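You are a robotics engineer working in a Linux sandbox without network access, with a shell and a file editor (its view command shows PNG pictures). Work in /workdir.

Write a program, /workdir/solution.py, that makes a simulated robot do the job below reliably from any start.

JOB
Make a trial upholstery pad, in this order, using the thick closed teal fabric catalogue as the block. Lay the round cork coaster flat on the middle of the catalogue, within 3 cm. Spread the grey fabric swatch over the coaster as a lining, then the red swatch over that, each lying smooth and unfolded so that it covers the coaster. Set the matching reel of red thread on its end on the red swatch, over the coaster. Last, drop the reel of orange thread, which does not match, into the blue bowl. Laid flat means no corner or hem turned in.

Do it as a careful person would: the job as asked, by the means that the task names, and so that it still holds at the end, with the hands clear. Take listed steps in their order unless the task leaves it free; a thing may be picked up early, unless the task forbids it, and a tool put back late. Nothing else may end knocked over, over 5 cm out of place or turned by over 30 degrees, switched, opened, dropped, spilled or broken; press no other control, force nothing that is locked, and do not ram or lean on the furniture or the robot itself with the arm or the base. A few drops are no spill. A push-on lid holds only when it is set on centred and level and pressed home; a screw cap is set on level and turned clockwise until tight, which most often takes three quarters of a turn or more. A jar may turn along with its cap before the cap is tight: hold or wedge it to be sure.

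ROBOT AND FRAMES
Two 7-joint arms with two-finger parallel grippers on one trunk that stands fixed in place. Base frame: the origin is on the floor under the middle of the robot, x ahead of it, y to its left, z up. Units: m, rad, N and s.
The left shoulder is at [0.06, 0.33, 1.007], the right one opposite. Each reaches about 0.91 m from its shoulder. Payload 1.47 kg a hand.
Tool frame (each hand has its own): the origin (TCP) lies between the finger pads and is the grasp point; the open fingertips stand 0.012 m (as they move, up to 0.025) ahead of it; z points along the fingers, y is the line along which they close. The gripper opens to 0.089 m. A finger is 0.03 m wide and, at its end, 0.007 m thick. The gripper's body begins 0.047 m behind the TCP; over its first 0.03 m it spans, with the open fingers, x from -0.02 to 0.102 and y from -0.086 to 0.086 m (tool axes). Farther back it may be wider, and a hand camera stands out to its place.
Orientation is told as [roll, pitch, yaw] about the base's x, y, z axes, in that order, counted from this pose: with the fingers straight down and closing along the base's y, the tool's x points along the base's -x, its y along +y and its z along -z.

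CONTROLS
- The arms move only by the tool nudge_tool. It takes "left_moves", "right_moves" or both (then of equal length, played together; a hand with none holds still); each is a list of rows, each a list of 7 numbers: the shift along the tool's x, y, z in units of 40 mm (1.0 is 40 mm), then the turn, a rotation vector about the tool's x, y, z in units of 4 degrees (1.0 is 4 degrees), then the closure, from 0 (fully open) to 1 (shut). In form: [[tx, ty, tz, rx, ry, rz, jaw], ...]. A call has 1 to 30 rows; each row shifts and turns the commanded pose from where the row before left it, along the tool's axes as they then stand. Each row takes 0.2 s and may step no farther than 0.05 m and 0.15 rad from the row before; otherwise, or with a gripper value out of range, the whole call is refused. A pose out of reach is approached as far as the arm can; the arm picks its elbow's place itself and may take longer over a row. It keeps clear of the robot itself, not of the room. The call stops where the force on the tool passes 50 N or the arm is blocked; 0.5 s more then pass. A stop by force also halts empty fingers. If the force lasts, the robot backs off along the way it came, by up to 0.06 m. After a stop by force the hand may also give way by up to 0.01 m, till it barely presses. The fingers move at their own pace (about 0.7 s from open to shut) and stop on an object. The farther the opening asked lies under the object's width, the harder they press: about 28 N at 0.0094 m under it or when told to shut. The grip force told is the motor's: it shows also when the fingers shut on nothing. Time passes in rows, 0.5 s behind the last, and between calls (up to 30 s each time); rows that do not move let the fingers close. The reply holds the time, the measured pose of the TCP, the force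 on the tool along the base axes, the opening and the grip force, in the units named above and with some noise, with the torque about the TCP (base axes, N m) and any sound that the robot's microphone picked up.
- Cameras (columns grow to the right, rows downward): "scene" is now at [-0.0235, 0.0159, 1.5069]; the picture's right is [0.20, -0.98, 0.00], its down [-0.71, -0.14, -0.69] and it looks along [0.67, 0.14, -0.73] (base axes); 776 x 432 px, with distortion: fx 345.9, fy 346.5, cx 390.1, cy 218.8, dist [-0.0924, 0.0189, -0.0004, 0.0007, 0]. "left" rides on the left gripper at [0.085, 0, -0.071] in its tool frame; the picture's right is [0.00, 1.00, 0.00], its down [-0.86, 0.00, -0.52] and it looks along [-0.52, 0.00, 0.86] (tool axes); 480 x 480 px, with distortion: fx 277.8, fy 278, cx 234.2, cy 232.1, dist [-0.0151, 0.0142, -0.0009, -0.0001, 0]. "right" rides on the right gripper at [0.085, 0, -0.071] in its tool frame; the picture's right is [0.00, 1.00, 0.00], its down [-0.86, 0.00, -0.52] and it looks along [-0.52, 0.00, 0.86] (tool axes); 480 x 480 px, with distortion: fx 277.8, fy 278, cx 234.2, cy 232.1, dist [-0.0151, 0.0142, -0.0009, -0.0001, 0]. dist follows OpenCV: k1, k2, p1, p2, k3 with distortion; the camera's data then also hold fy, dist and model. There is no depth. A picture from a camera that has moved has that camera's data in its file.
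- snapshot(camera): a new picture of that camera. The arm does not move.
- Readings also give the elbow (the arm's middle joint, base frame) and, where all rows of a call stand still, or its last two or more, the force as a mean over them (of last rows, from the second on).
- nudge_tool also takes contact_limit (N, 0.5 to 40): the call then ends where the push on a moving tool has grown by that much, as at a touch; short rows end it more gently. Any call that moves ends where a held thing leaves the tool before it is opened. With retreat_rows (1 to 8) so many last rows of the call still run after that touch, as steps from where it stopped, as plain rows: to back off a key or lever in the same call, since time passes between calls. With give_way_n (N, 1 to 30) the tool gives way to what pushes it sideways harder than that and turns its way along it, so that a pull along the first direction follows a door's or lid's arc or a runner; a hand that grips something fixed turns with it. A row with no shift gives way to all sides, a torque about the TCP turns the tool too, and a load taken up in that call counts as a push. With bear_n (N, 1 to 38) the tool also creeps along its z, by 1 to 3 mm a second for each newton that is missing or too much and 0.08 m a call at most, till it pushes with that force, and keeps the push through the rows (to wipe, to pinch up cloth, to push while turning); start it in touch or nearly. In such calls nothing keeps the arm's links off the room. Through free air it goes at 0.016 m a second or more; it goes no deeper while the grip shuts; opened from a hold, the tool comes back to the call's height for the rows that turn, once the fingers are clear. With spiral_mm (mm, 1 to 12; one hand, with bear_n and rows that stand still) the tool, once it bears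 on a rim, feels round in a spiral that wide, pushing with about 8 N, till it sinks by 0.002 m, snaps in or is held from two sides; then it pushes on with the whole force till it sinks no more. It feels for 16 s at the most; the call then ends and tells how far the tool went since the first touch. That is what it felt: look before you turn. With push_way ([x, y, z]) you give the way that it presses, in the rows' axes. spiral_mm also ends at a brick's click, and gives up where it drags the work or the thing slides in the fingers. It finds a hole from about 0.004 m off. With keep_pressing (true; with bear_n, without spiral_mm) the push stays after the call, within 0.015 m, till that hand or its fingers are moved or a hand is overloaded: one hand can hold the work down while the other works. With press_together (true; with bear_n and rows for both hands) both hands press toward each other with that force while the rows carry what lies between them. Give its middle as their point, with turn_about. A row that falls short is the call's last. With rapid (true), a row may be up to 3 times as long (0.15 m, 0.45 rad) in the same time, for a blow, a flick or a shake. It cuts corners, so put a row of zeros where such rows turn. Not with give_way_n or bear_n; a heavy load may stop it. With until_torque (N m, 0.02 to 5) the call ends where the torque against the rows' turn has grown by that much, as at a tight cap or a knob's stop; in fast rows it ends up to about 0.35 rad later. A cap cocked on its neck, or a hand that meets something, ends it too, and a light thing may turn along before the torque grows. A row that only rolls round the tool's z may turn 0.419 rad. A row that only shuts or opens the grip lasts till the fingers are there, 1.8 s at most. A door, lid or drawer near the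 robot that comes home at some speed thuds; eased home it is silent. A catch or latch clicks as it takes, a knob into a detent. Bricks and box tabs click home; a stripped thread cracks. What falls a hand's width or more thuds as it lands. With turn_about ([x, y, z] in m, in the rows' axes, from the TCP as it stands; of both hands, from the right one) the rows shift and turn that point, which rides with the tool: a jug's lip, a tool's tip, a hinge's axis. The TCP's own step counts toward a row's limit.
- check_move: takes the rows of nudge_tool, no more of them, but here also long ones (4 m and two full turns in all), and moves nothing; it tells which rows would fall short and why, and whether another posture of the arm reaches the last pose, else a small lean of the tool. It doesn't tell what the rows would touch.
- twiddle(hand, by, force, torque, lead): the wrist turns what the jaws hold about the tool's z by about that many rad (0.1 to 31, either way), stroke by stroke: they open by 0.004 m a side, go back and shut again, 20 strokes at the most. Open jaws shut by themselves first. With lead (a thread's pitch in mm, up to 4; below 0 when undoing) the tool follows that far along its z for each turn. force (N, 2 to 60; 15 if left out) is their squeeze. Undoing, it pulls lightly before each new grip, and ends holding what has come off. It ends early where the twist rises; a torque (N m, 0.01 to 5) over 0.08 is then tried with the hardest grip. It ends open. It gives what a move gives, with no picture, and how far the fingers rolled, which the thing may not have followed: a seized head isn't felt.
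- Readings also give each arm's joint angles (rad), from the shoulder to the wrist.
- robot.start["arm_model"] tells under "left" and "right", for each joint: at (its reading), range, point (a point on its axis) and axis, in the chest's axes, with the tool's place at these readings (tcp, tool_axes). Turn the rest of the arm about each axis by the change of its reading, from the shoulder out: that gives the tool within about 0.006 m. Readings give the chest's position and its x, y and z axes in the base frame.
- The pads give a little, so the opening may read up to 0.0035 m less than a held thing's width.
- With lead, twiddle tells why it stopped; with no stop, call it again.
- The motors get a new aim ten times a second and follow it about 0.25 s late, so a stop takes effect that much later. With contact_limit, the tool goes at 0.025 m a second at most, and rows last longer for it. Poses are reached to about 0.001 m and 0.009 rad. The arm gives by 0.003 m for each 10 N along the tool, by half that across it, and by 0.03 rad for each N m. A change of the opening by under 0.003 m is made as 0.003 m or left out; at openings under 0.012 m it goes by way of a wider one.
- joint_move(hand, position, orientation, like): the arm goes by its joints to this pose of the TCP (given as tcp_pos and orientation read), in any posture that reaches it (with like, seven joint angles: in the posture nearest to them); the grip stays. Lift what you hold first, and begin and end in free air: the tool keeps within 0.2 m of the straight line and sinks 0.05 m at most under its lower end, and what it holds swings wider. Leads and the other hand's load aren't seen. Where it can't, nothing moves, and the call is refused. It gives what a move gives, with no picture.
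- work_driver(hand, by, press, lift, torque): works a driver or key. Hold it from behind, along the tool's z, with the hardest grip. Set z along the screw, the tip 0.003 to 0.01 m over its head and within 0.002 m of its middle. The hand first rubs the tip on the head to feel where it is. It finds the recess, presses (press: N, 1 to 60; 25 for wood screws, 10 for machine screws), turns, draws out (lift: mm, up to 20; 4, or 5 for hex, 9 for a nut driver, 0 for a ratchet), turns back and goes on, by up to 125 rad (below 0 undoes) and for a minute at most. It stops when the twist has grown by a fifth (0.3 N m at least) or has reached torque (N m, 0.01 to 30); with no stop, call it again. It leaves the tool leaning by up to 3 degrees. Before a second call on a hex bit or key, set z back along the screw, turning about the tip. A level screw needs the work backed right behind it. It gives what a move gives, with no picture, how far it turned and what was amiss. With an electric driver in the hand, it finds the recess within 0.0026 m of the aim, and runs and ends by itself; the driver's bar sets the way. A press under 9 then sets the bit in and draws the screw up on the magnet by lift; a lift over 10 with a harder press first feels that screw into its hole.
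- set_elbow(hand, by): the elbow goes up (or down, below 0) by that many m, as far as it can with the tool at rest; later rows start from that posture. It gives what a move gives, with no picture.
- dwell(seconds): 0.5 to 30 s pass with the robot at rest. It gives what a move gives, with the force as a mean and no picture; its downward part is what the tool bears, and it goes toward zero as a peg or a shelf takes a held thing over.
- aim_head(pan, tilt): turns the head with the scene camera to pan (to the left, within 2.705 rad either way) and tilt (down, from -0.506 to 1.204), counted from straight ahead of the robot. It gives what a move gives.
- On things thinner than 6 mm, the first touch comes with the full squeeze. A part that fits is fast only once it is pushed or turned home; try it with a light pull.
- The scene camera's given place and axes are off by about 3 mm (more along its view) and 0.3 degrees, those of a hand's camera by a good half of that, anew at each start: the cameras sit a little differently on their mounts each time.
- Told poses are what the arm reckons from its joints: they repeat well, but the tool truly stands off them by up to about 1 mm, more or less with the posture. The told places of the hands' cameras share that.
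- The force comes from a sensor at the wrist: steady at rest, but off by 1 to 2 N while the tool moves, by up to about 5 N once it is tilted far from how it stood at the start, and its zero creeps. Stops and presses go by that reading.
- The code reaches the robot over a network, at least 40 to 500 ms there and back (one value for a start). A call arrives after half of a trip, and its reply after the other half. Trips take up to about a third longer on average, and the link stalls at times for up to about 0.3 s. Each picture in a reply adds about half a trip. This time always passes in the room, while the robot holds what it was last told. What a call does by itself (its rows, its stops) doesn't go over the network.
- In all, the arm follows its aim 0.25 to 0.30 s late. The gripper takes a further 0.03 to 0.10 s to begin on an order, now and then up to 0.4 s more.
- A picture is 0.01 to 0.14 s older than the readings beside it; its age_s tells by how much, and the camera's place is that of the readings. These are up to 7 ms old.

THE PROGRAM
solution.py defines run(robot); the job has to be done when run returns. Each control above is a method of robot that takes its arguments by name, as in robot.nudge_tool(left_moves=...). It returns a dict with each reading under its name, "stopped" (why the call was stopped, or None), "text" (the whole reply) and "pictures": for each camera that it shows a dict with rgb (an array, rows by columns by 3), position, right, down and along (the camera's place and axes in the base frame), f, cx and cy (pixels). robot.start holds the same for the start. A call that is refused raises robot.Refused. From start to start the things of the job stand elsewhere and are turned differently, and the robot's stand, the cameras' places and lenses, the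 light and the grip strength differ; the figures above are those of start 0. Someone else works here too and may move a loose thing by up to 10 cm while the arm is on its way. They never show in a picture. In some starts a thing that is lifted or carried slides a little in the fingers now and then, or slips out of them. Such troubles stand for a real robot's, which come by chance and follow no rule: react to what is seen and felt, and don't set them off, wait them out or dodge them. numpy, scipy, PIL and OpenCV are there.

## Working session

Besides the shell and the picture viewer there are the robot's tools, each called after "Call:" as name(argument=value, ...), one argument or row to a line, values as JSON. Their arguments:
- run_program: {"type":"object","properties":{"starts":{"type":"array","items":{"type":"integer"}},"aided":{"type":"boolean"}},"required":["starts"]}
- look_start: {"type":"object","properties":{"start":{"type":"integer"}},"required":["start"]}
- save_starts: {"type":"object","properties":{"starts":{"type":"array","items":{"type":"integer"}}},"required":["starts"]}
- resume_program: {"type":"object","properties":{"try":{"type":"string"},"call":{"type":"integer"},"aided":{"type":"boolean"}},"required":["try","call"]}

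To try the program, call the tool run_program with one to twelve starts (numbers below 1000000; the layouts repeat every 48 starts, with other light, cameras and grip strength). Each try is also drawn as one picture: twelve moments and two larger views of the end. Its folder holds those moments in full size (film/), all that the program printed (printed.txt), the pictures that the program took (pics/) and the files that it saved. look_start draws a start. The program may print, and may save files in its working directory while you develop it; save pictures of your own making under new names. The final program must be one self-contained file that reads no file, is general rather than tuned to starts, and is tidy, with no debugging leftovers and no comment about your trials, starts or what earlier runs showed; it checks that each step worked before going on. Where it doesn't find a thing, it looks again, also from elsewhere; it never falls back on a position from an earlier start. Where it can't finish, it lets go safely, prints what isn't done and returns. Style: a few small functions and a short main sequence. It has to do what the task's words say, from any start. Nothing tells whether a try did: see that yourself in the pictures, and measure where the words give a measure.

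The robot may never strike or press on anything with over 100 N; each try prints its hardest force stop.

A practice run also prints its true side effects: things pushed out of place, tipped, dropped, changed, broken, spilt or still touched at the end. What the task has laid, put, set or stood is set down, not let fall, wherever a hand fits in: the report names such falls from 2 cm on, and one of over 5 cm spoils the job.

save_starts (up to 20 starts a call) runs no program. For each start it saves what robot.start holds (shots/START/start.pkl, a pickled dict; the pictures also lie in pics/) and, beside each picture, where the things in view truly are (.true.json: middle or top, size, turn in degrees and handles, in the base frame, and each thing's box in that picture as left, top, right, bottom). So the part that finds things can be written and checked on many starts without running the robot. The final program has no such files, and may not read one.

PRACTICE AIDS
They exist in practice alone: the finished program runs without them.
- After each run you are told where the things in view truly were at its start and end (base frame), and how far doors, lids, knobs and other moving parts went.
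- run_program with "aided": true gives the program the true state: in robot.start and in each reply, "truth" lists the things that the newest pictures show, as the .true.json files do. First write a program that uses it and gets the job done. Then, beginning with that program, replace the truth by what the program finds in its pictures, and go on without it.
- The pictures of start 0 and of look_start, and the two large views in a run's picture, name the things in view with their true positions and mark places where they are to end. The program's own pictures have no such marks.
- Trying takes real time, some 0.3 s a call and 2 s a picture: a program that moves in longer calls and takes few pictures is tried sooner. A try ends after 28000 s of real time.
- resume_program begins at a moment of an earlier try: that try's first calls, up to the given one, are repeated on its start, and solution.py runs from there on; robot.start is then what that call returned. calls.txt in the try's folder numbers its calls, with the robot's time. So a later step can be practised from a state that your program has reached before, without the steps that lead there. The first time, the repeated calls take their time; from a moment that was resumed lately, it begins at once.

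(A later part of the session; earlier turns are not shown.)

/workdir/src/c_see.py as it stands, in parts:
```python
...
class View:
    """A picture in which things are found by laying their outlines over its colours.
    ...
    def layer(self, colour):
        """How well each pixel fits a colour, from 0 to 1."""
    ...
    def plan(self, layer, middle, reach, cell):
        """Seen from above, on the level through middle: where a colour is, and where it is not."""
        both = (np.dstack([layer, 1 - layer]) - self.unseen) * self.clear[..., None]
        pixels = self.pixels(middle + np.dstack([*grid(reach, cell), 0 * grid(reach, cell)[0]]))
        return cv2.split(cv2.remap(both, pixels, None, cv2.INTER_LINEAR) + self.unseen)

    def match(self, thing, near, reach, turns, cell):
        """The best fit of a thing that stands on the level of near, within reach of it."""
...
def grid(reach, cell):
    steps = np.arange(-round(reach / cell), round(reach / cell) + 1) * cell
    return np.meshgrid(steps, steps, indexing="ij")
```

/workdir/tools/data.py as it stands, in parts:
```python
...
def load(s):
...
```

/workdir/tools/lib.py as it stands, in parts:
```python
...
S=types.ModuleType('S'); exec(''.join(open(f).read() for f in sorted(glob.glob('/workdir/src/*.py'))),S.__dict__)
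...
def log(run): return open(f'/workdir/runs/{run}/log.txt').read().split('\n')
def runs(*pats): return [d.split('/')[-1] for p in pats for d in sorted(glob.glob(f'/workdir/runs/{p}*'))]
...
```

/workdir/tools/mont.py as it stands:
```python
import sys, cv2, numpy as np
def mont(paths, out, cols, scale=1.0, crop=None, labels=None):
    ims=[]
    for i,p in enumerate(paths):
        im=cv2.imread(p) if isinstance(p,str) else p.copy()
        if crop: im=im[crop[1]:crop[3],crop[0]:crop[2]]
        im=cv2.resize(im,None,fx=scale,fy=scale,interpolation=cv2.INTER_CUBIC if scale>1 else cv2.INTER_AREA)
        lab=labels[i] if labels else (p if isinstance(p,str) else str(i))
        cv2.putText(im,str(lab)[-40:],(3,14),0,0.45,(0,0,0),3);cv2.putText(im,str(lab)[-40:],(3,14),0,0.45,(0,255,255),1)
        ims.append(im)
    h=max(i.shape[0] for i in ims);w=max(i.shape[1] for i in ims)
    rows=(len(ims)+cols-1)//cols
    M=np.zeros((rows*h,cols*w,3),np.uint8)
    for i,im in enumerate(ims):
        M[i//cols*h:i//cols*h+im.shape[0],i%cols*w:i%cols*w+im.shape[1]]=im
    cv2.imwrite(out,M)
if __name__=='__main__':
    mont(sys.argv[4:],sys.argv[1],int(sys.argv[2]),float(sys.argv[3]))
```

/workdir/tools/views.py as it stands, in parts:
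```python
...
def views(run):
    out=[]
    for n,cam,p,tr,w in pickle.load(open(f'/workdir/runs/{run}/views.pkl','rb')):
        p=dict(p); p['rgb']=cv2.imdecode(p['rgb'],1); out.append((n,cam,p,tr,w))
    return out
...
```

```bash
cd /workdir && cat src/g_reels.py
```

```text
# ---------------------------------------------------------------- the reels

REEL_OPENING = 0.048
REEL_GRIP = 0.036                   # height of the grasp point over a reel's foot

# A way to take a reel. span lies between the jaws; the reel is to be set down on foot, with top
# pointing up and the hand at one of the twists.
Grip = namedtuple("Grip", "point axes span opening foot top twists", defaults=[UP, AZIMUTHS])


def ease(bench, arm, reel, pos, axes, opening=REEL_OPENING):
    """The merit of a pose at a reel; the hand should keep away from the tall things in the swatches' row."""
    hand = pos + outline_of_hand(opening) @ axes.T
    beyond = ((hand - bench.first_seen[RED.name].at) @ heading(bench.ahead)).max() + 0.1
    return bench.merit(arm, [(pos, axes), (pos + 0.08 * UP, axes)], opening, [reel]) - 0.4 * max(beyond, 0)


def best_axes(bench, arm, reel, foot, lean, twists=AZIMUTHS):
    """The easiest way to have the hand at a standing reel, and its merit."""
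    options = [aim(arm.outward(foot) + twist, lean) for twist in twists]
    merits = [ease(bench, arm, reel, foot + REEL_GRIP * UP, axes) for axes in options]
    return options[np.argmax(merits)], max(merits)


def choose_reel_grip(bench, reel, goal):
    """The arm and the hand's axes that suit both taking a standing reel and bringing it to the goal."""
    plans = []
    for arm, (rank, lean) in product(bench.arms, enumerate(rad([40, 30, 15]))):
        take, easy = best_axes(bench, arm, reel, bench.where(reel), lean)
        easy += best_axes(bench, arm, reel, goal, lean)[1]
        plans.append((easy - 0.01 * rank, arm, take))
    return max(plans, key=lambda plan: plan[0])[1:]


def grasp(arm, grip):
    """Come down over a reel and shut on it. Returns the grip as made."""
    arm.move((grip.point + 0.04 * UP, grip.axes, grip.opening))
    if arm.move((grip.point, grip.axes), step=0.005, contact_limit=3):
        arm.shift(0.003 * UP)
    if arm.pos[2] < grip.point[2] + 0.015:
        arm.grip(grip.span + 0.004)
        arm.grip(0)
    if not arm.holds(grip.span):
        raise Setback("the reel was missed")
    return grip._replace(point=arm.pos)


def upper_end(bench, arm, reel, lying):
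    """Look at the near or the far end of a toppled reel. Returns the direction of the end that has the hole."""
    azimuth = arm.outward(lying.at) + wrap(lying.turn - arm.outward(lying.at), np.pi)
    looks = []
    for end, lean in (-heading(azimuth), rad(35)), (heading(azimuth), rad(20)):
        axes = aim(azimuth, lean)
        looks.append((end, lying.at + 0.14 * end + 0.22 * UP - axes @ CAMERA, axes))
    end, *pose = max(looks, key=lambda look: ease(bench, arm, reel, *look[1:]))
    arm.move(*arm.sweep((arm.pos + 0.03 * UP, arm.axes), pose))
    view = arm.view()
    hole, _ = view.plan(view.layer("spot"), lying.at + REEL_R * UP + REEL_H / 2 * end, 0.004, 0.001)
    return end if hole.max() > 0.5 else -end


def lying_grips(lying, top):
    """Ways to take a toppled reel that is to be stood up with top upward, if that is given.

    From far aslant, a quarter turn of the hand does that. From above, by its ends or by one flange,
    the hand needs less room, but the reel stays lying; it is then laid across the arm's way."""
    def pose(way, lean, ahead):
        return lying.at + 0.027 * UP + ahead * heading(way), aim(way, rad(lean))

    for quarter, (lean, ahead) in product(range(4), [(0, 0.009), (0, -0.009), (25, 0.003), (25, -0.014), (50, -0.004)]):
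        span, twists = (REEL_H, [0.0]) if quarter % 2 else (2 * REEL_R, rad([-80, 80]))
        yield Grip(*pose(lying.turn + QUARTERS[quarter], lean, ahead), span, span + 0.014, lying.at, UP,
                   AZIMUTHS if top is None else twists)
    if top is not None:
        for aslant in pose(bearing(-top), 55, -0.012), pose(bearing(top), -30, 0.01):
            yield Grip(*aslant, 2 * REEL_R, 2 * REEL_R + 0.014, lying.at + REEL_R * UP - REEL_H / 2 * top, top)


def take_toppled_reel(bench, arm, reel, lying):
    """Use the grip that has the most room, best one that stands the reel up, but a different one after a miss."""
    def kind(grip):
        return grip.span, grip.top[2], *np.sign(grip.axes[:, 2].round(1))

    def merit(grip):
        detour = grip.top[2] * (0.12 if bench.over(COASTER, lying.at, -0.03) else 0.035)
        return ease(bench, arm, reel, grip.point, grip.axes, grip.opening) - detour - 0.04 * bench.misses.count(kind(grip))

    grip = max(lying_grips(lying, upper_end(bench, arm, reel, lying) if reel is RED_REEL else None), key=merit)
    bench.misses.append(kind(grip))
    arm.move(*arm.sweep((arm.pos + 0.02 * UP, arm.axes), (grip.point + 0.11 * UP, grip.axes)))
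    grip = grasp(arm, grip)
    bench.misses.clear()
    return grip


def take_reel(bench, arm, reel, end, axes):
    """Grip a reel, aiming by its upper end. Returns the grip, or None if it is not where it was."""
    foot = bench.footing(bench.where(reel))
    bench.bring(arm, foot)
    hover = foot + (REEL_GRIP + 0.06) * UP - 0.04 * axes[:, 2]
    arm.move((at_height(hover, 0.95) - 0.03 * axes[:, 2], axes, REEL_OPENING), (hover, axes))
    view = arm.view()
    standing = view.find(end, foot, 0.035)
    if standing:
        bench.seen[reel.name] = standing
        return grasp(arm, Grip(standing.at + REEL_GRIP * UP, axes, 2 * REEL_R, REEL_OPENING, standing.at))
    del bench.seen[reel.name]
    lying = bench.note(view, reel.toppled, foot, 0.1)
    if lying and not view.find(end, lying.at, 0.02):
        return take_toppled_reel(bench, arm, reel, lying)
    return None


def carry_reel(bench, arm, reel, goal, grip):
    """Bring the reel's foot to just above the goal, over the things on the way."""
    foot, top = grip.axes.T @ (grip.foot - grip.point), grip.axes.T @ grip.top
    axes, _ = best_axes(bench, arm, reel, goal, np.arctan2(top[0], -top[2]), grip.twists)
    end = goal - axes @ foot
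    outline = np.vstack([outline_of_hand(arm.width), foot])
    for height in max(end[2], arm.pos[2]) + np.arange(0.018, 0.15, 0.02):
        way = arm.sweep((at_height(arm.pos, height), arm.axes), (at_height(end, height), axes))
        points = [pos + outline @ turned.T for _, (pos, turned, _) in arm.rows(way, 0.04) if pos[2] > height - 1e-6]
        if bench.clearance(np.vstack(points), [reel]) > 0.015:
            break
    arm.move(*way, (end + 0.018 * UP, axes), step=0.015)


def stand_reel(bench, reel):
    """Stand the red reel on the pad."""
    arm, axes = choose_reel_grip(bench, reel, bench.footing(bench.where(COASTER)))
    goal = bench.footing(bench.pad(arm))
    standing = bench.latest_view.find(RED_END, goal, 0.02)
    if standing:
        bench.seen[reel.name] = standing
        return True
    grip = take_reel(bench, arm, reel, RED_END, axes)
    if grip:
        carry_reel(bench, arm, reel, goal, grip)
        moved = bench.glance(CATALOGUE, arm)
        arm.shift(moved, step=0.015)
        arm.touch_down(0.035)
        bench.expect(reel, goal + moved)
        arm.let_go()
    return False


def in_bowl(view, bowl):
    """Whether something of the warm colours of the orange reel shows through the bowl's mouth."""
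    warm, _ = view.plan(view.layer("warm"), bowl + BOWL_H * UP, 0.06, 0.002)
    return warm[np.hypot(*grid(0.06, 0.002)) < BOWL_R - 0.012].sum() * 0.002 ** 2 > REEL_R ** 2


def drop_reel(bench, reel):
    """Lower the orange reel into the bowl's mouth and let it go."""
    arm, axes = choose_reel_grip(bench, reel, bench.where(BOWL) + BOWL_H * UP)
    bowl = bench.locate(BOWL, arm).at
    if in_bowl(bench.latest_view, bowl):
        return True
    grip = take_reel(bench, arm, reel, ORANGE_END, axes)
    if grip:
        carry_reel(bench, arm, reel, bowl + BOWL_H * UP, grip)
        arm.shift(bench.glance(BOWL, arm), step=0.015)
        arm.touch_down(arm.pos[2] - (TABLE + BOWL_H - 0.055 + arm.width + 0.035 * arm.axes[2, 0]))
        bench.expect(reel, arm.pos)
        arm.let_go()
    return False
```

```bash
cd /workdir && cat tools/story.sh tools/verdict.sh; cat tools/views.py | head -60; tools/story.sh 028_start34 150 90; ls runs/028_start34
```

```text
#!/bin/bash
# story.sh RUN [from-call] [lines]
grep "SEE\|>>\|<<\|!!\|VERD" /workdir/runs/$1/log.txt | grep -v "SEE catal\|>> lies_open" | uniq | awk -v f=${2:-0} '{n=substr($0,2,3)+0; if(n>=f) print}' | sed -E 's/^\[ *([0-9]+) +[0-9.]+\]/\1/; s/ F \[.*!!/ !!/; s/centre=//; s/lies_open=/o/; s/top_z=/t/' | cut -c1-135 | head -${3:-60}
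#!/bin/bash
for p in "$@"; do for d in /workdir/runs/$p*; do echo "$(basename $d) $(grep VERDICT $d/log.txt)"; grep 'RAISED\|injected\|REFUSED\|Traceback\|drape_over_coaster False\|lies_open False\|drag_' $d/log.txt | cut -c1-130 | sed 's/^/      /'; done; done
import pickle, cv2, numpy as np, sys
sys.path.insert(0,'/workdir/tools')
from mont import mont
def views(run):
    out=[]
    for n,cam,p,tr,w in pickle.load(open(f'/workdir/runs/{run}/views.pkl','rb')):
        p=dict(p); p['rgb']=cv2.imdecode(p['rgb'],1); out.append((n,cam,p,tr,w))
    return out
if __name__=='__main__':
    run=sys.argv[1]; cols=int(sys.argv[2]); scale=float(sys.argv[3]); want=[int(x) for x in sys.argv[4:]]
    V=[v for v in views(run) if (v[0] in want if want else v[1]!='scene')]
    mont([v[2]['rgb'][:,:,::-1] for v in V],'/workdir/view/t.jpg',cols,scale,labels=[f'{v[0]} {v[1]}' for v in V])
150 SEE red swatch 0.73 ok [ 0.796 -0.121  0.75 ] 0 err [0. 0.] [0.796, -0.121, 0.751] o1.0 t0.752
150 SEE red swatch 0.74 ok [ 0.796 -0.121  0.75 ] -2 err [0. 0.] [0.796, -0.121, 0.751] o1.0 t0.752
150 << lies_open True
150 >> reach_for_hem 
153 SEE red swatch 0.51 ok [ 0.796 -0.125  0.75 ] -3 err [ 0. -4.] [0.796, -0.121, 0.751] o1.0 t0.752
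153 >> pinch_up 
155 >> drape_over_coaster 
157 !!!! injected slip ('red swatch', 'drape_over_coaster') 10
157 << RAISED drape_over_coaster Setback('the held thing left the tool')
163 SEE red swatch 0.72 ok [ 0.624 -0.041  0.778] 22 err [-3.  1.] [0.627, -0.042, 0.785] o1.0 t0.794
165 SEE red swatch 0.72 ok [ 0.625 -0.041  0.778] 21 err [-2.  1.] [0.627, -0.042, 0.785] o1.0 t0.794
165 << lies_open True
165 >> peel_off 
165 >> reach_for_hem 
167 >> pinch_up 
169 >> put_back 
169 >> drape 
171 !!!! injected slip ('red swatch', 'drape') 5
171 << RAISED drape Setback('the held thing left the tool')
171 << RAISED put_back Setback('the held thing left the tool')
171 << RAISED peel_off Setback('the held thing left the tool')
177 SEE red swatch 0.73 ok [ 0.689 -0.123  0.75 ] 37 err [-1.  3.] [0.69, -0.126, 0.769] o0.95 t0.787
179 SEE red swatch 0.69 ok [ 0.69  -0.121  0.75 ] 38 err [0. 5.] [0.69, -0.126, 0.769] o0.95 t0.787
179 << lies_open True
179 >> peel_off 
179 >> reach_for_hem 
181 >> pinch_up 
183 >> put_back 
183 >> drape 
185 >> release_and_pat 
191 >> persist grey swatch
195 SEE grey swatch 0.75 ok [ 0.595 -0.061  0.778] -46 err [ 0. -0.] [0.595, -0.061, 0.784] o1.0 t0.793
195 << lies_open True
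199 SEE red swatch 0.66 ok [ 0.789 -0.121  0.75 ] 34 err [-4. -1.] [0.793, -0.12, 0.753] o0.98 t0.764
199 << lies_open False
199 SEE red swatch 0.79 ok [ 0.79  -0.125  0.75 ] 36 err [-3. -5.] [0.793, -0.12, 0.753] o0.98 t0.764
199 SEE red swatch 0.71 ok [ 0.787 -0.128  0.75 ] 118 err [-6. -8.] [0.793, -0.12, 0.753] o0.98 t0.764
199 SEE red swatch 0.68 ok [ 0.824 -0.117  0.75 ] 193 err [31.  3.] [0.793, -0.12, 0.753] o0.98 t0.764
199 SEE red swatch 0.79 ok [ 0.79  -0.118  0.75 ] 303 err [-3.  2.] [0.793, -0.12, 0.753] o0.98 t0.764
199 >> reach_for_hem 
201 >> pinch_up 
203 >> drape_over_coaster 
205 >> drape 
208 SEE red swatch 0.63 ok [ 0.59  -0.069  0.778] 460 err [-5. -7.] [0.595, -0.062, 0.783] o1.0 t0.792
209 >> drape 
212 SEE red swatch 0.63 ok [ 0.593 -0.061  0.778] 460 err [-2.  1.] [0.595, -0.062, 0.783] o1.0 t0.792
212 << drape_over_coaster True
212 >> release_and_pat 
222 SEE red swatch 0.68 ok [ 0.594 -0.048  0.778] 27 err [-1.  1.] [0.595, -0.049, 0.787] o0.98 t0.794
222 << lies_open False
222 >> peel_off 
222 >> reach_for_hem 
224 >> pinch_up 
226 >> put_back 
226 >> drape 
228 >> release_and_pat 
234 >> persist grey swatch
238 SEE grey swatch 0.76 ok [ 0.595 -0.062  0.778] -45 err [0. 1.] [0.595, -0.063, 0.784] o1.0 t0.793
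238 << lies_open True
242 SEE red swatch 0.66 ok [ 0.787 -0.141  0.75 ] 37 err [-4. -1.] [0.791, -0.14, 0.753] o0.98 t0.76
242 << lies_open False
242 SEE red swatch 0.78 ok [ 0.787 -0.148  0.75 ] 41 err [-4. -8.] [0.791, -0.14, 0.753] o0.98 t0.76
242 SEE red swatch 0.70 ok [ 0.785 -0.152  0.75 ] 116 err [ -6. -12.] [0.791, -0.14, 0.753] o0.98 t0.76
242 SEE red swatch 0.67 ok [ 0.822 -0.137  0.75 ] 194 err [31.  3.] [0.791, -0.14, 0.753] o0.98 t0.76
242 SEE red swatch 0.83 ok [ 0.787 -0.137  0.75 ] 309 err [-4.  3.] [0.791, -0.14, 0.753] o0.98 t0.76
242 >> reach_for_hem 
244 >> pinch_up 
246 >> drape_over_coaster 
248 >> drape 
251 SEE red swatch 0.62 ok [ 0.585 -0.066  0.778] 459 err [-5. -8.] [0.59, -0.058, 0.789] o0.9 t0.802
252 >> drape 
255 SEE red swatch 0.62 ok [ 0.591 -0.06   0.778] 459 err [-5.  5.] [0.596, -0.065, 0.783] o1.0 t0.791
255 << drape_over_coaster True
255 >> release_and_pat 
265 SEE red swatch 0.65 ok [ 0.594 -0.049  0.778] 23 err [-2.  1.] [0.596, -0.05, 0.787] o0.97 t0.794
265 << lies_open False
265 >> peel_off 
265 >> reach_for_hem 
267 >> pinch_up 
269 >> put_back 
269 >> drape 
271 >> release_and_pat 
277 >> persist grey swatch
281 SEE grey swatch 0.77 ok [ 0.598 -0.064  0.778] -45 err [1. 1.] [0.597, -0.065, 0.784] o1.0 t0.793
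281 << lies_open True
285 SEE red swatch 0.66 ok [ 0.782 -0.137  0.75 ] 27 err [-4. -0.] [0.786, -0.137, 0.753] o0.98 t0.76
285 << lies_open False
285 SEE red swatch 0.77 ok [ 0.78  -0.145  0.75 ] 31 err [-6. -8.] [0.786, -0.137, 0.753] o0.98 t0.76
285 SEE red swatch 0.71 ok [ 0.779 -0.145  0.75 ] 110 err [-7. -8.] [0.786, -0.137, 0.753] o0.98 t0.76
285 SEE red swatch 0.67 ok [ 0.817 -0.142  0.75 ] 181 err [31. -5.] [0.786, -0.137, 0.753] o0.98 t0.76
calls.txt
film
film.png
log.txt
pics
printed.txt
solution.py
views.pkl
```

```bash
cd /workdir && cat dev/harness.py; cat tools/inj.sh; cat build.sh
```

```text
# ======== development harness (not part of the final program)
import json as _json, pickle as _pickle, time as _time, traceback as _tb
np.set_printoptions(precision=3, suppress=True, linewidth=200)
_run = run
_LOG = open('log.txt', 'w')
_state = {'truth': [], 't': 0, 'n': 0, 'views': []}
def _log(*a):
    print(f"[{_state['n']:3d} {_state['t']:6.1f}]", *a, file=_LOG); _LOG.flush()
_NAMES = {'catalogue': 'fabric catalogue', 'coaster': 'coaster', 'grey swatch': 'fabric swatch', 'red swatch': 'fabric swatch', 'bowl': 'slop bowl',
          'red reel': 'thread spool', 'orange reel': 'thread spool', "reel's hole": 'thread spool'}
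class _Spy:
    def __init__(s, robot): s._r = robot; s.start = robot.start; s.Refused = robot.Refused
    def __getattr__(s, name):
        def call(**kw):
            _state['n'] += 1
            try: r = getattr(s._r, name)(**kw)
            except s.Refused as e:
                _log('REFUSED', name, str(e)[:300]); raise
            _state['t'] = r.get('t', _state['t'])
            if name == 'snapshot':
                _state['truth'] = r.get('truth', [])
                p = dict(r['pictures'][kw['camera']]); p['rgb'] = cv2.imencode('.png', p['rgb'])[1]
                _state['views'].append((_state['n'], kw['camera'], p, _state['truth'], r.get(kw['camera'] + '_width')))
            extra = [l for l in r['text'].split('\n') if not l.startswith(('t:', 'left_', 'right_', 'chest', 'head pan', 'taken', 'left joints', 'right joints')) and 'changed by as much' not in l]
            side = kw.get('hand') or ('left' if 'left_moves' in kw else 'right' if 'right_moves' in kw else None)
            if side:
                opt = {k: v for k, v in kw.items() if k in ('contact_limit', 'bear_n')}
                _log(' ', name[:5], side[0], np.array(r[side + '_tcp_pos']), 'w', r[side + '_width'], 'F', np.round(r[side + '_contact_force'], 1), 'q', np.round(r[side + '_joint angles'], 1), 'el', round(r[side + '_elbow'][2], 2), opt or '', ('!! ' + ' | '.join(extra)[:260]) if extra else '')
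            return r
        return call
_find = View.find
def _spy_find(self, thing, near, reach, facing=0.0):
    f = _find(self, thing._replace(least_score=0), near, reach, facing)
    ts = [t for t in _state['truth'] if t['name'] == _NAMES.get(thing.name) and 'centre' in t]
    note = ''
    if ts:
        t = min(ts, key=lambda t: gap(t['centre'], f.at))
        note = f"err {np.round((f.at - t['centre'])[:2] * 1000)} " + ' '.join(f'{k}={t[k]}' for k in ('centre', 'tilt', 'lies_open', 'top_z') if k in t)
    _log('SEE', thing.name, f'{f.score:.2f}', 'ok' if f.score >= thing.least_score else 'NO', f.at, f'{np.degrees(f.turn):.0f}', note)
    return f if f.score >= thing.least_score else None
View.find = _spy_find
def _trace(name):
    fn = globals()[name]
    def wrapped(*a, **k):
        _log('>>', name, a[2].name if name == 'persist' else ''); _state['phase'] = name
        outer = _state.get('step')
        if name == 'persist': _state['step'] = a[2].name
        try: out = fn(*a, **k)
        except (Setback, Trouble) as e:
            _log('<< RAISED', name, repr(e)); raise
        if name == 'persist': _state['step'] = outer
        if name == 'grasp': _log('<< grip lean', round(np.degrees(attitude(out.axes)[1])), 'twist', round(np.degrees(a[0].twist(out.point, out.axes))), 'w', a[0].width, 'top', out.top)
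        if isinstance(out, (bool, np.bool_)): _log('<<', name, out)
        return out
    globals()[name] = wrapped
for _n in ('reach_for_hem push_coaster drag_coaster scoop_coaster set_coaster_down pinch_up drape drape_over_coaster release_and_pat lies_open peel_off put_back take_reel take_toppled_reel upper_end grasp carry_reel persist' + ' ' + globals().get('_EXTRA', '')).split():
    if _n in globals(): _trace(_n)
def _verdict(robot):
    robot.aim_head(pan=robot.start['head pan, tilt'][0], tilt=0.85); robot.snapshot(camera='scene')
    T = _state['truth']; P = lambda t: np.array(t.get('centre', t.get('top')))
    last = lambda name: [t for v in _state['views'] for t in v[3] if t['name'] == name][-1]
    book, co, bowl = P(last('fabric catalogue')), P(last('coaster')), P(last('slop bowl'))
    out = f'coaster {gap(book, co) * 1000:.0f}'; ok = gap(book, co) < 0.025
    sw = sorted((t for t in T if t['name'] == 'fabric swatch' and gap(P(t), co) < 0.07), key=lambda t: P(t)[2]); ok &= len(sw) == 2
    for t in sw:
        c = np.array(t['own_corners'])[:, :2]; e = np.roll(c, -1, 0) - c; d = co[:2] - c
        m = (abs(e[:, 0] * d[:, 1] - e[:, 1] * d[:, 0]) / norm(e, axis=1)).min() - 0.05
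        out += f" | margin {m * 1000:.0f} open {t['lies_open']} top {t['top_z']}"; ok &= m > 0 and t['lies_open'] > 0.97
    sp = [t for t in T if t['name'] == 'thread spool'] + [t for v in _state['views'][-2:-1] for t in v[3] if t['name'] == 'thread spool']
    r = min(sp, key=lambda t: gap(P(t), co)); o = min(sp, key=lambda t: gap(P(t), bowl))
    out += f" | reel {gap(P(r), co) * 1000:.0f} tilt {r['tilt']} | bowl {gap(P(o), bowl) * 1000:.0f}"; ok &= gap(P(r), co) < 0.025 and r['tilt'] < 5 and gap(P(o), bowl) < 0.05
    text = open('log.txt').read()
    _log('VERDICT', 'GOOD' if ok else 'BAD', out, '| setbacks', text.count('RAISED'), 'slips', text.count('): the held thing left the tool; the commanded pose is now the measured one\')'), 'drapes', text.count('>> drape '), 'pinches', text.count('>> pinch_up'))
def run(robot):
    try: globals().get('_experiment', _run)(_Spy(robot))
    except Exception:
        _log(_tb.format_exc()); print(_tb.format_exc()[-600:])
    try: _verdict(_Spy(robot))
    except Exception: _log(_tb.format_exc())
    _pickle.dump(_state['views'], open('views.pkl', 'wb'))
#!/bin/bash
# inj.sh SEED COUNT things
cd /workdir
python3 - "$@" <<'P' > /tmp/inj.py
import sys
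A={'c':('coaster',['scoop_coaster']),'g':('grey swatch',['pinch_up','drape_over_coaster','drape']),'r':('red swatch',['pinch_up','drape_over_coaster','drape']),'R':('red reel',['carry_reel']),'O':('orange reel',['carry_reel'])}
print(f"\n_SEED, _COUNT, _SLIPS = {sys.argv[1]}, {sys.argv[2]}, {dict(A[k] for k in sys.argv[3])}")
print(open('/workdir/dev/inject.py').read())
P
./build.sh dev /tmp/inj.py
#!/bin/bash
# build.sh dev [extra.py] | final
cd /workdir
if [ "$1" = dev ]; then cat src/*.py $2 dev/harness.py > solution.py; else cat src/*.py > solution.py; fi
python3 -c "import ast;ast.parse(open('solution.py').read())"
```

```bash
cd /workdir && python3 tools/views.py 028_start34 4 0.9 165 179 199 222 242 265 308 353
```

```text
(no output)
```

View /workdir/view/t.jpg

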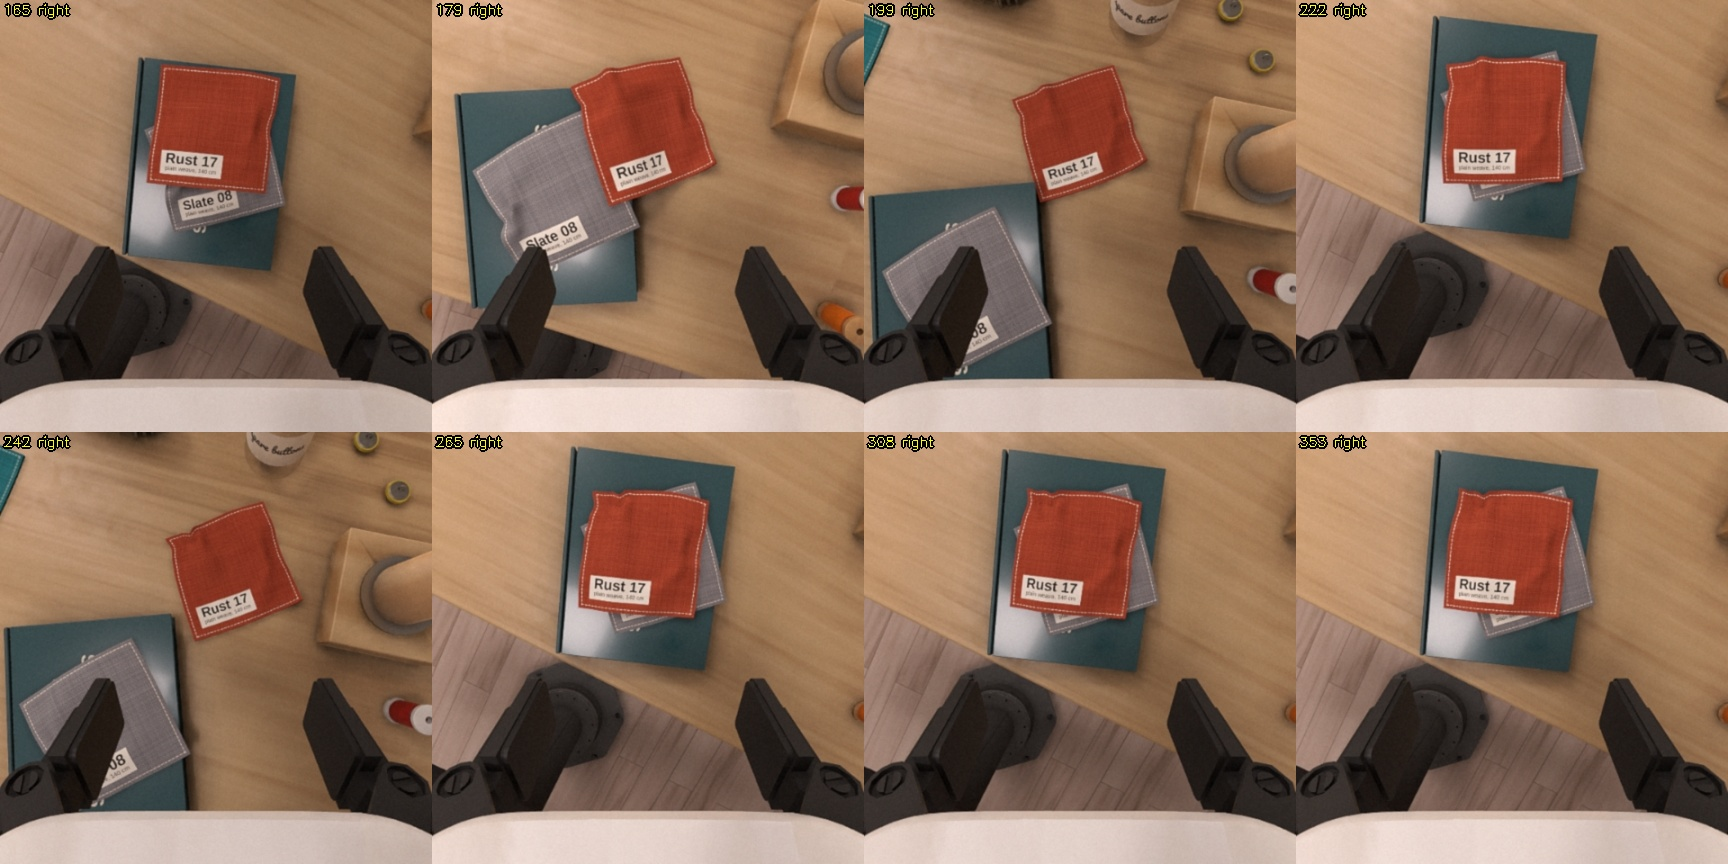

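```bash
cd /workdir && cat tools/lib.py | head -40; grep -n "lies_open" runs/028_start29/log.txt | grep "<<\|>>" | tail -4;  grep "<< lies_open" runs/028_start30/log.txt | tail -4; python3 - <<'P'
import sys; sys.path.insert(0,'tools')
from views import views
V=views('028_start29')
for t in V[-1][3]:
    if t['name']=='fabric swatch': print(t)
P
```

```text
import sys,glob,re; sys.path.insert(0,'/workdir/tools')
from views import *
import types
S=types.ModuleType('S'); exec(''.join(open(f).read() for f in sorted(glob.glob('/workdir/src/*.py'))),S.__dict__)
np.set_printoptions(precision=3,suppress=True,linewidth=200)
def log(run): return open(f'/workdir/runs/{run}/log.txt').read().split('\n')
def runs(*pats): return [d.split('/')[-1] for p in pats for d in sorted(glob.glob(f'/workdir/runs/{p}*'))]
def width_at(L,n):
    w=0.0888
    for l in L:
        m=re.match(r'\[\s*(\d+) .* w ([\d.]+) F',l)
        if m and int(m[1])<n: w=float(m[2])
    return w
def phase_at(L,n):
    ph=''
    for l in L:
        m=re.match(r'\[\s*(\d+) .*>> (\w+)',l)
        if m and int(m[1])<n: ph=m[2]
    return ph
def truth(V,n,name):
    for v in sorted(V,key=lambda v:abs(v[0]-n)):
        ts=[t for t in v[3] if t['name']==name and 'centre' in t]
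        if ts: return ts
488:[318  677.8] >> lies_open 
489:[318  677.8] << lies_open True
525:[344  731.3] >> lies_open 
526:[344  731.3] << lies_open True
[199  434.4] << lies_open False
[218  479.7] << lies_open True
[225  492.8] << lies_open False
[250  545.7] << lies_open True
{'name': 'fabric swatch', 'centre': [0.559, -0.08, 0.783], 'corners': [[0.642, -0.112, 0.779], [0.595, 0.003, 0.779], [0.476, -0.047, 0.779], [0.523, -0.163, 0.779]], 'top_z': 0.79, 'own_corners': [[0.595, 0.003, 0.779], [0.476, -0.047, 0.779], [0.523, -0.163, 0.779], [0.642, -0.112, 0.779]], 'lies_open': 1.0}
{'name': 'fabric swatch', 'centre': [0.559, -0.075, 0.787], 'corners': [[0.636, -0.122, 0.78], [0.594, 0.0, 0.783], [0.486, -0.025, 0.779], [0.513, -0.15, 0.78]], 'top_z': 0.797, 'own_corners': [[0.486, -0.025, 0.779], [0.513, -0.15, 0.78], [0.636, -0.122, 0.78], [0.594, 0.0, 0.783]], 'lies_open': 0.95}
```

```bash
cd /workdir && cat > tools/pick.py <<'P'
import sys; sys.path.insert(0,'/workdir/tools')
from lib import *
# pick.py cols scale RUN:call ...
cols=int(sys.argv[1]); scale=float(sys.argv[2]); ims=[]; labs=[]; cache={}
for a in sys.argv[3:]:
    r,n=a.split(':'); V=cache.setdefault(r,views(r))
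    v=min(V,key=lambda v:abs(v[0]-int(n))); ims.append(v[2]['rgb'][:,:,::-1]); labs.append(f'{r} {v[0]}')
mont(ims,'/workdir/view/t.jpg',cols,scale,labels=labs)
P
python3 tools/pick.py 3 1.2 028_start29:298 028_start29:318 028_start29:344 028_start30:199 028_start30:225 028_start30:250; tools/story.sh 028_start29 278 50
```

```text
278 !!!! injected slip ('red swatch', 'drape') 13
278 << RAISED drape Setback('the held thing left the tool')
278 << RAISED drape_over_coaster Setback('the held thing left the tool')
284 SEE red swatch 0.77 ok [ 0.55  -0.063  0.778] 29 err [2. 1.] [0.548, -0.064, 0.786] o1.0 t0.796
284 << lies_open True
284 >> peel_off 
284 >> reach_for_hem 
286 >> pinch_up 
288 >> put_back 
288 >> drape 
290 !!!! injected slip ('red swatch', 'drape') 5
290 << RAISED drape Setback('the held thing left the tool')
290 << RAISED put_back Setback('the held thing left the tool')
290 << RAISED peel_off Setback('the held thing left the tool')
292   nudge r [ 0.688 -0.129  0.945] w 0.0229 !! right hand out of reach, approached as far as the arm can: row 1 (row 1: the arm is st
296 SEE red swatch 0.68 ok [ 0.66  -0.107  0.75 ] 25 err [-5.  5.] [0.665, -0.112, 0.772] o0.89 t0.791
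296 SEE red swatch 0.45 ok [ 0.645 -0.118  0.778] 35 err [-20.  -6.] [0.665, -0.112, 0.772] o0.89 t0.791
298 SEE red swatch 0.45 ok [ 0.645 -0.118  0.778] 34 err [-20.  -6.] [0.665, -0.112, 0.772] o0.89 t0.791
298 << lies_open False
298 >> peel_off 
298 >> reach_for_hem 
300 >> pinch_up 
302 >> put_back 
302 >> drape 
304 >> release_and_pat 
310 >> persist grey swatch
314 SEE grey swatch 0.70 ok [ 0.559 -0.079  0.778] 22 err [-0.  2.] [0.559, -0.081, 0.784] o1.0 t0.791
314 << lies_open True
318 SEE red swatch 0.75 ok [ 0.808 -0.104  0.75 ] 23 err [1. 1.] [0.807, -0.105, 0.752] o1.0 t0.759
318 << lies_open True
318 >> reach_for_hem 
321 SEE red swatch 0.51 ok [ 0.806 -0.102  0.75 ] 25 err [-1.  3.] [0.807, -0.105, 0.752] o1.0 t0.758
321 >> pinch_up 
323 >> drape_over_coaster 
325 >> drape 
328 SEE red swatch 0.66 ok [ 0.552 -0.072  0.778] 286 err [-1. -0.] [0.553, -0.072, 0.789] o0.84 t0.802
329 >> drape 
332 SEE red swatch 0.67 ok [ 0.557 -0.072  0.778] 287 err [-1. -0.] [0.558, -0.072, 0.789] o0.84 t0.802
332 << drape_over_coaster True
332 >> release_and_pat 
344 SEE red swatch 0.70 ok [ 0.559 -0.074  0.778] 15 err [-0.  1.] [0.559, -0.075, 0.788] o0.95 t0.797
344 << lies_open True
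344 >> persist red reel
349 SEE red reel 0.01 NO [ 0.529 -0.078  0.786] 0 err [-35. 162.] [0.564, -0.24, 0.771] tilt=0
349 >> take_reel 
351 SEE red reel 0.87 ok [ 0.562 -0.239  0.75 ] 0 err [-2.  1.] [0.564, -0.24, 0.771] tilt=0
351 >> grasp 
355 << grip lean 40 twist 0 w 0.0273 top [0. 0. 1.]
355 >> carry_reel 
363 SEE red reel 0.81 ok [ 0.559 -0.081  0.786] 0 err [0. 1.] [0.559, -0.082, 0.808] tilt=0
```

View /workdir/view/t.jpg

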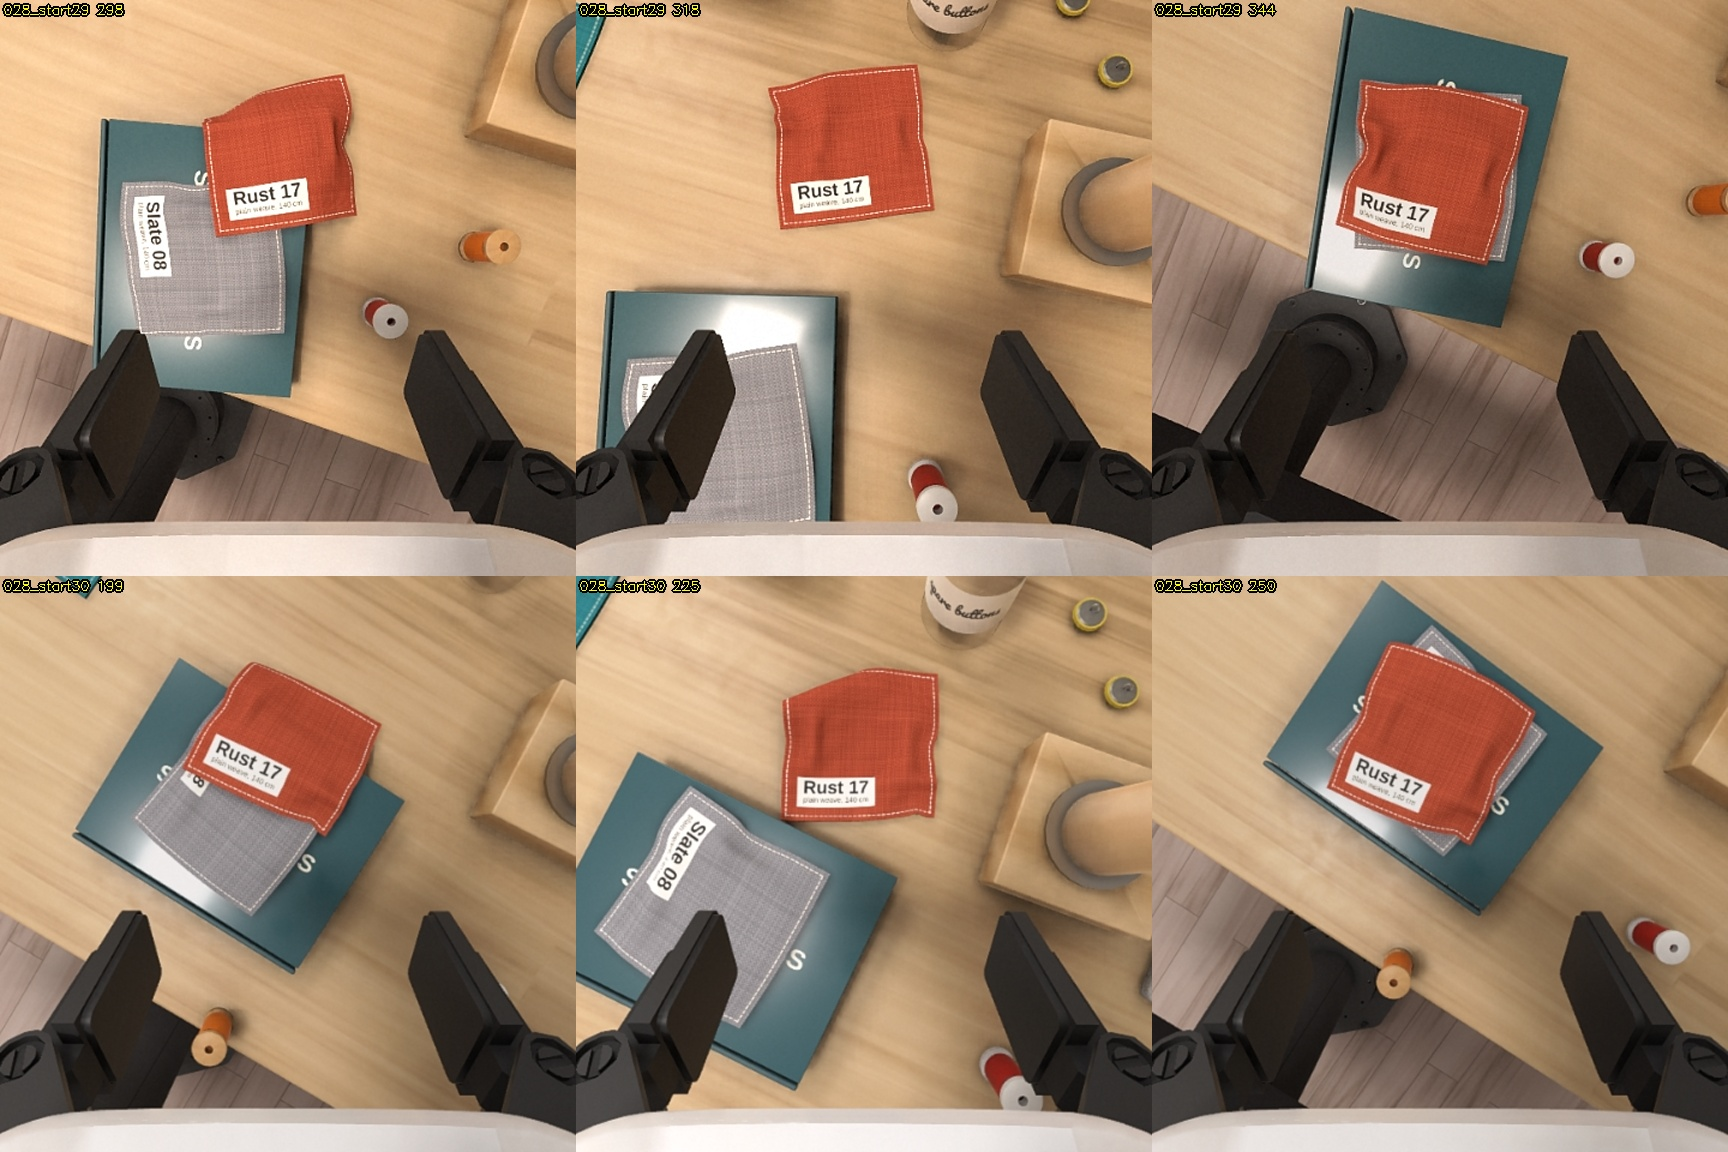

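```bash
cd /workdir && cat > tools/openck.py <<'P'
import sys; sys.path.insert(0,'/workdir/tools')
from lib import *
import pickle
def cases(pats):
    for run in runs(*pats):
        try: L=log(run); V={v[0]:v for v in views(run)}
        except Exception as e: continue
        prev=None
        for l in L:
            m=re.match(r'\[\s*(\d+) .*SEE (grey|red) swatch ([\d.]+) ok \[\s*([-\d.]+)\s+([-\d.]+)\s+([-\d.]+)\s*\] (-?\d+) .*lies_open=([\d.]+)',l)
            if m: prev=m
            k=re.match(r'\[\s*(\d+) .*<< lies_open (\w+)',l)
            if k and prev and int(prev[1])==int(k[1]):
                n=int(k[1]); yield run,n,V[n],prev[2],np.array([float(prev[i]) for i in (4,5,6)]),np.radians(float(prev[7])),float(prev[8]),k[2]
if __name__=='__main__':
    C=list(cases(sys.argv[1:])); pickle.dump(C,open('/tmp/opencases.pkl','wb')); print(len(C))
P
python3 tools/openck.py 01 02
cat > /tmp/o2.py <<'P'
import sys; sys.path.insert(0,'/workdir/tools')
from lib import *
import pickle
C=pickle.load(open('/tmp/opencases.pkl','rb'))
for run,n,v,col,at,turn,o,res in C:
    view=S.View(v[2],0.0888)
    x,y=S.grid(0.1,0.002)
    c,_=view.plan(view.layer(col),at+0.002*S.UP,0.1,0.002)
    along=[x*np.cos(w)+y*np.sin(w) for w in turn+S.QUARTERS]
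    inside=np.max(along,axis=0)<0.065
    sc=[c[inside&(along[k]+along[k-1]>0.1)].mean() for k in range(4)]
    if min(sc)<0.55 or o<0.99: print(run,n,col,o,res,np.round(sc,2))
P
python3 /tmp/o2.py
```

```text
149
020_start14 102 red 1.0 True [0.54 0.66 0.58 0.6 ]
020_start3 104 red 1.0 True [0.49 0.74 0.66 0.72]
020_start7 103 red 1.0 True [0.65 0.55 0.4  0.5 ]
023_start1 104 red 1.0 True [0.71 0.54 0.42 0.54]
023_start31 129 red 0.99 True [0.57 0.49 0.58 0.65]
023_start31 153 red 0.98 True [0.61 0.73 0.65 0.73]
023_start6 108 red 1.0 True [0.6  0.72 0.53 0.67]
025_start11 93 grey 0.94 False [0.89 0.29 0.07 0.01]
025_start11 120 red 1.0 True [0.78 0.67 0.63 0.54]
025_start11 132 red 1.0 True [0.82 0.61 0.53 0.47]
025_start11 158 red 1.0 True [0.66 0.47 0.57 0.65]
025_start12 88 grey 0.65 False [0.78 0.   0.   0.83]
025_start12 126 red 1.0 True [0.71 0.57 0.59 0.49]
025_start12 148 red 1.0 True [0.64 0.55 0.54 0.61]
025_start16 126 red 0.95 False [0.79 0.52 0.27 0.51]
025_start16 151 red 1.0 True [0.57 0.85 0.56 0.55]
025_start22 111 red 0.96 False [0.58 0.74 0.1  0.03]
025_start22 136 red 1.0 True [0.82 0.69 0.75 0.52]
026_start22 9 red 0.96 False [0.58 0.74 0.13 0.06]
026_start22 29 red 1.0 True [0.75 0.45 0.65 0.59]
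026_start22 53 red 1.0 True [0.79 0.49 0.61 0.62]
027_start16 94 red 1.0 True [0.77 0.73 0.46 0.68]
027_start24 104 red 1.0 True [0.76 0.58 0.52 0.56]
027_start25 75 grey 1.0 True [0.92 0.82 0.5  0.81]
027_start27 102 red 1.0 True [0.78 0.68 0.49 0.64]
028_start29 192 grey 0.95 False [0.78 0.99 1.   0.07]
028_start29 211 grey 0.95 False [0.28 0.94 0.94 0.2 ]
028_start29 238 grey 0.95 False [0.91 0.   0.24 0.72]
028_start29 298 red 0.89 False [0.93 0.1  0.   0.  ]
028_start29 318 red 1.0 True [0.85 0.41 0.74 0.63]
028_start29 344 red 0.95 True [0.84 0.32 0.39 0.58]
028_start30 135 grey 0.95 False [0.75 0.24 0.88 0.63]
028_start30 185 red 0.94 False [0.83 0.79 0.04 0.  ]
028_start30 199 red 0.93 False [0.7  0.39 0.04 0.  ]
028_start30 225 red 0.91 False [0.83 0.02 0.67 0.34]
028_start30 250 red 0.98 True [0.63 0.54 0.62 0.39]
028_start32 160 grey 0.98 True [0.95 0.76 1.   0.97]
028_start32 190 grey 0.81 False [0.27 0.98 0.93 0.51]
028_start34 146 grey 0.98 True [0.78 0.92 0.45 0.98]
028_start34 165 red 1.0 True [0.77 0.51 0.58 0.56]
028_start34 179 red 0.95 True [0.66 0.36 0.57 0.68]
028_start34 199 red 0.98 False [0.79 0.31 0.52 0.32]
028_start34 222 red 0.98 False [0.75 0.24 0.51 0.44]
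028_start34 242 red 0.98 False [0.84 0.18 0.39 0.46]
028_start34 265 red 0.97 False [0.71 0.13 0.33 0.48]
028_start34 285 red 0.98 False [0.77 0.19 0.42 0.48]
028_start34 308 red 0.97 False [0.68 0.13 0.37 0.52]
028_start34 328 red 0.99 False [0.81 0.19 0.47 0.49]
028_start34 353 red 0.98 False [0.72 0.2  0.35 0.46]
028_start34 397 red 0.98 False [0.78 0.25 0.47 0.49]
028_start34 420 red 0.96 False [0.74 0.14 0.33 0.51]
028_start34 440 red 0.91 False [0.75 0.12 0.05 0.37]
028_start34 463 red 0.89 False [0.5  0.   0.09 0.69]
028_start34 483 red 0.89 False [0.17 0.07 0.18 0.51]
```

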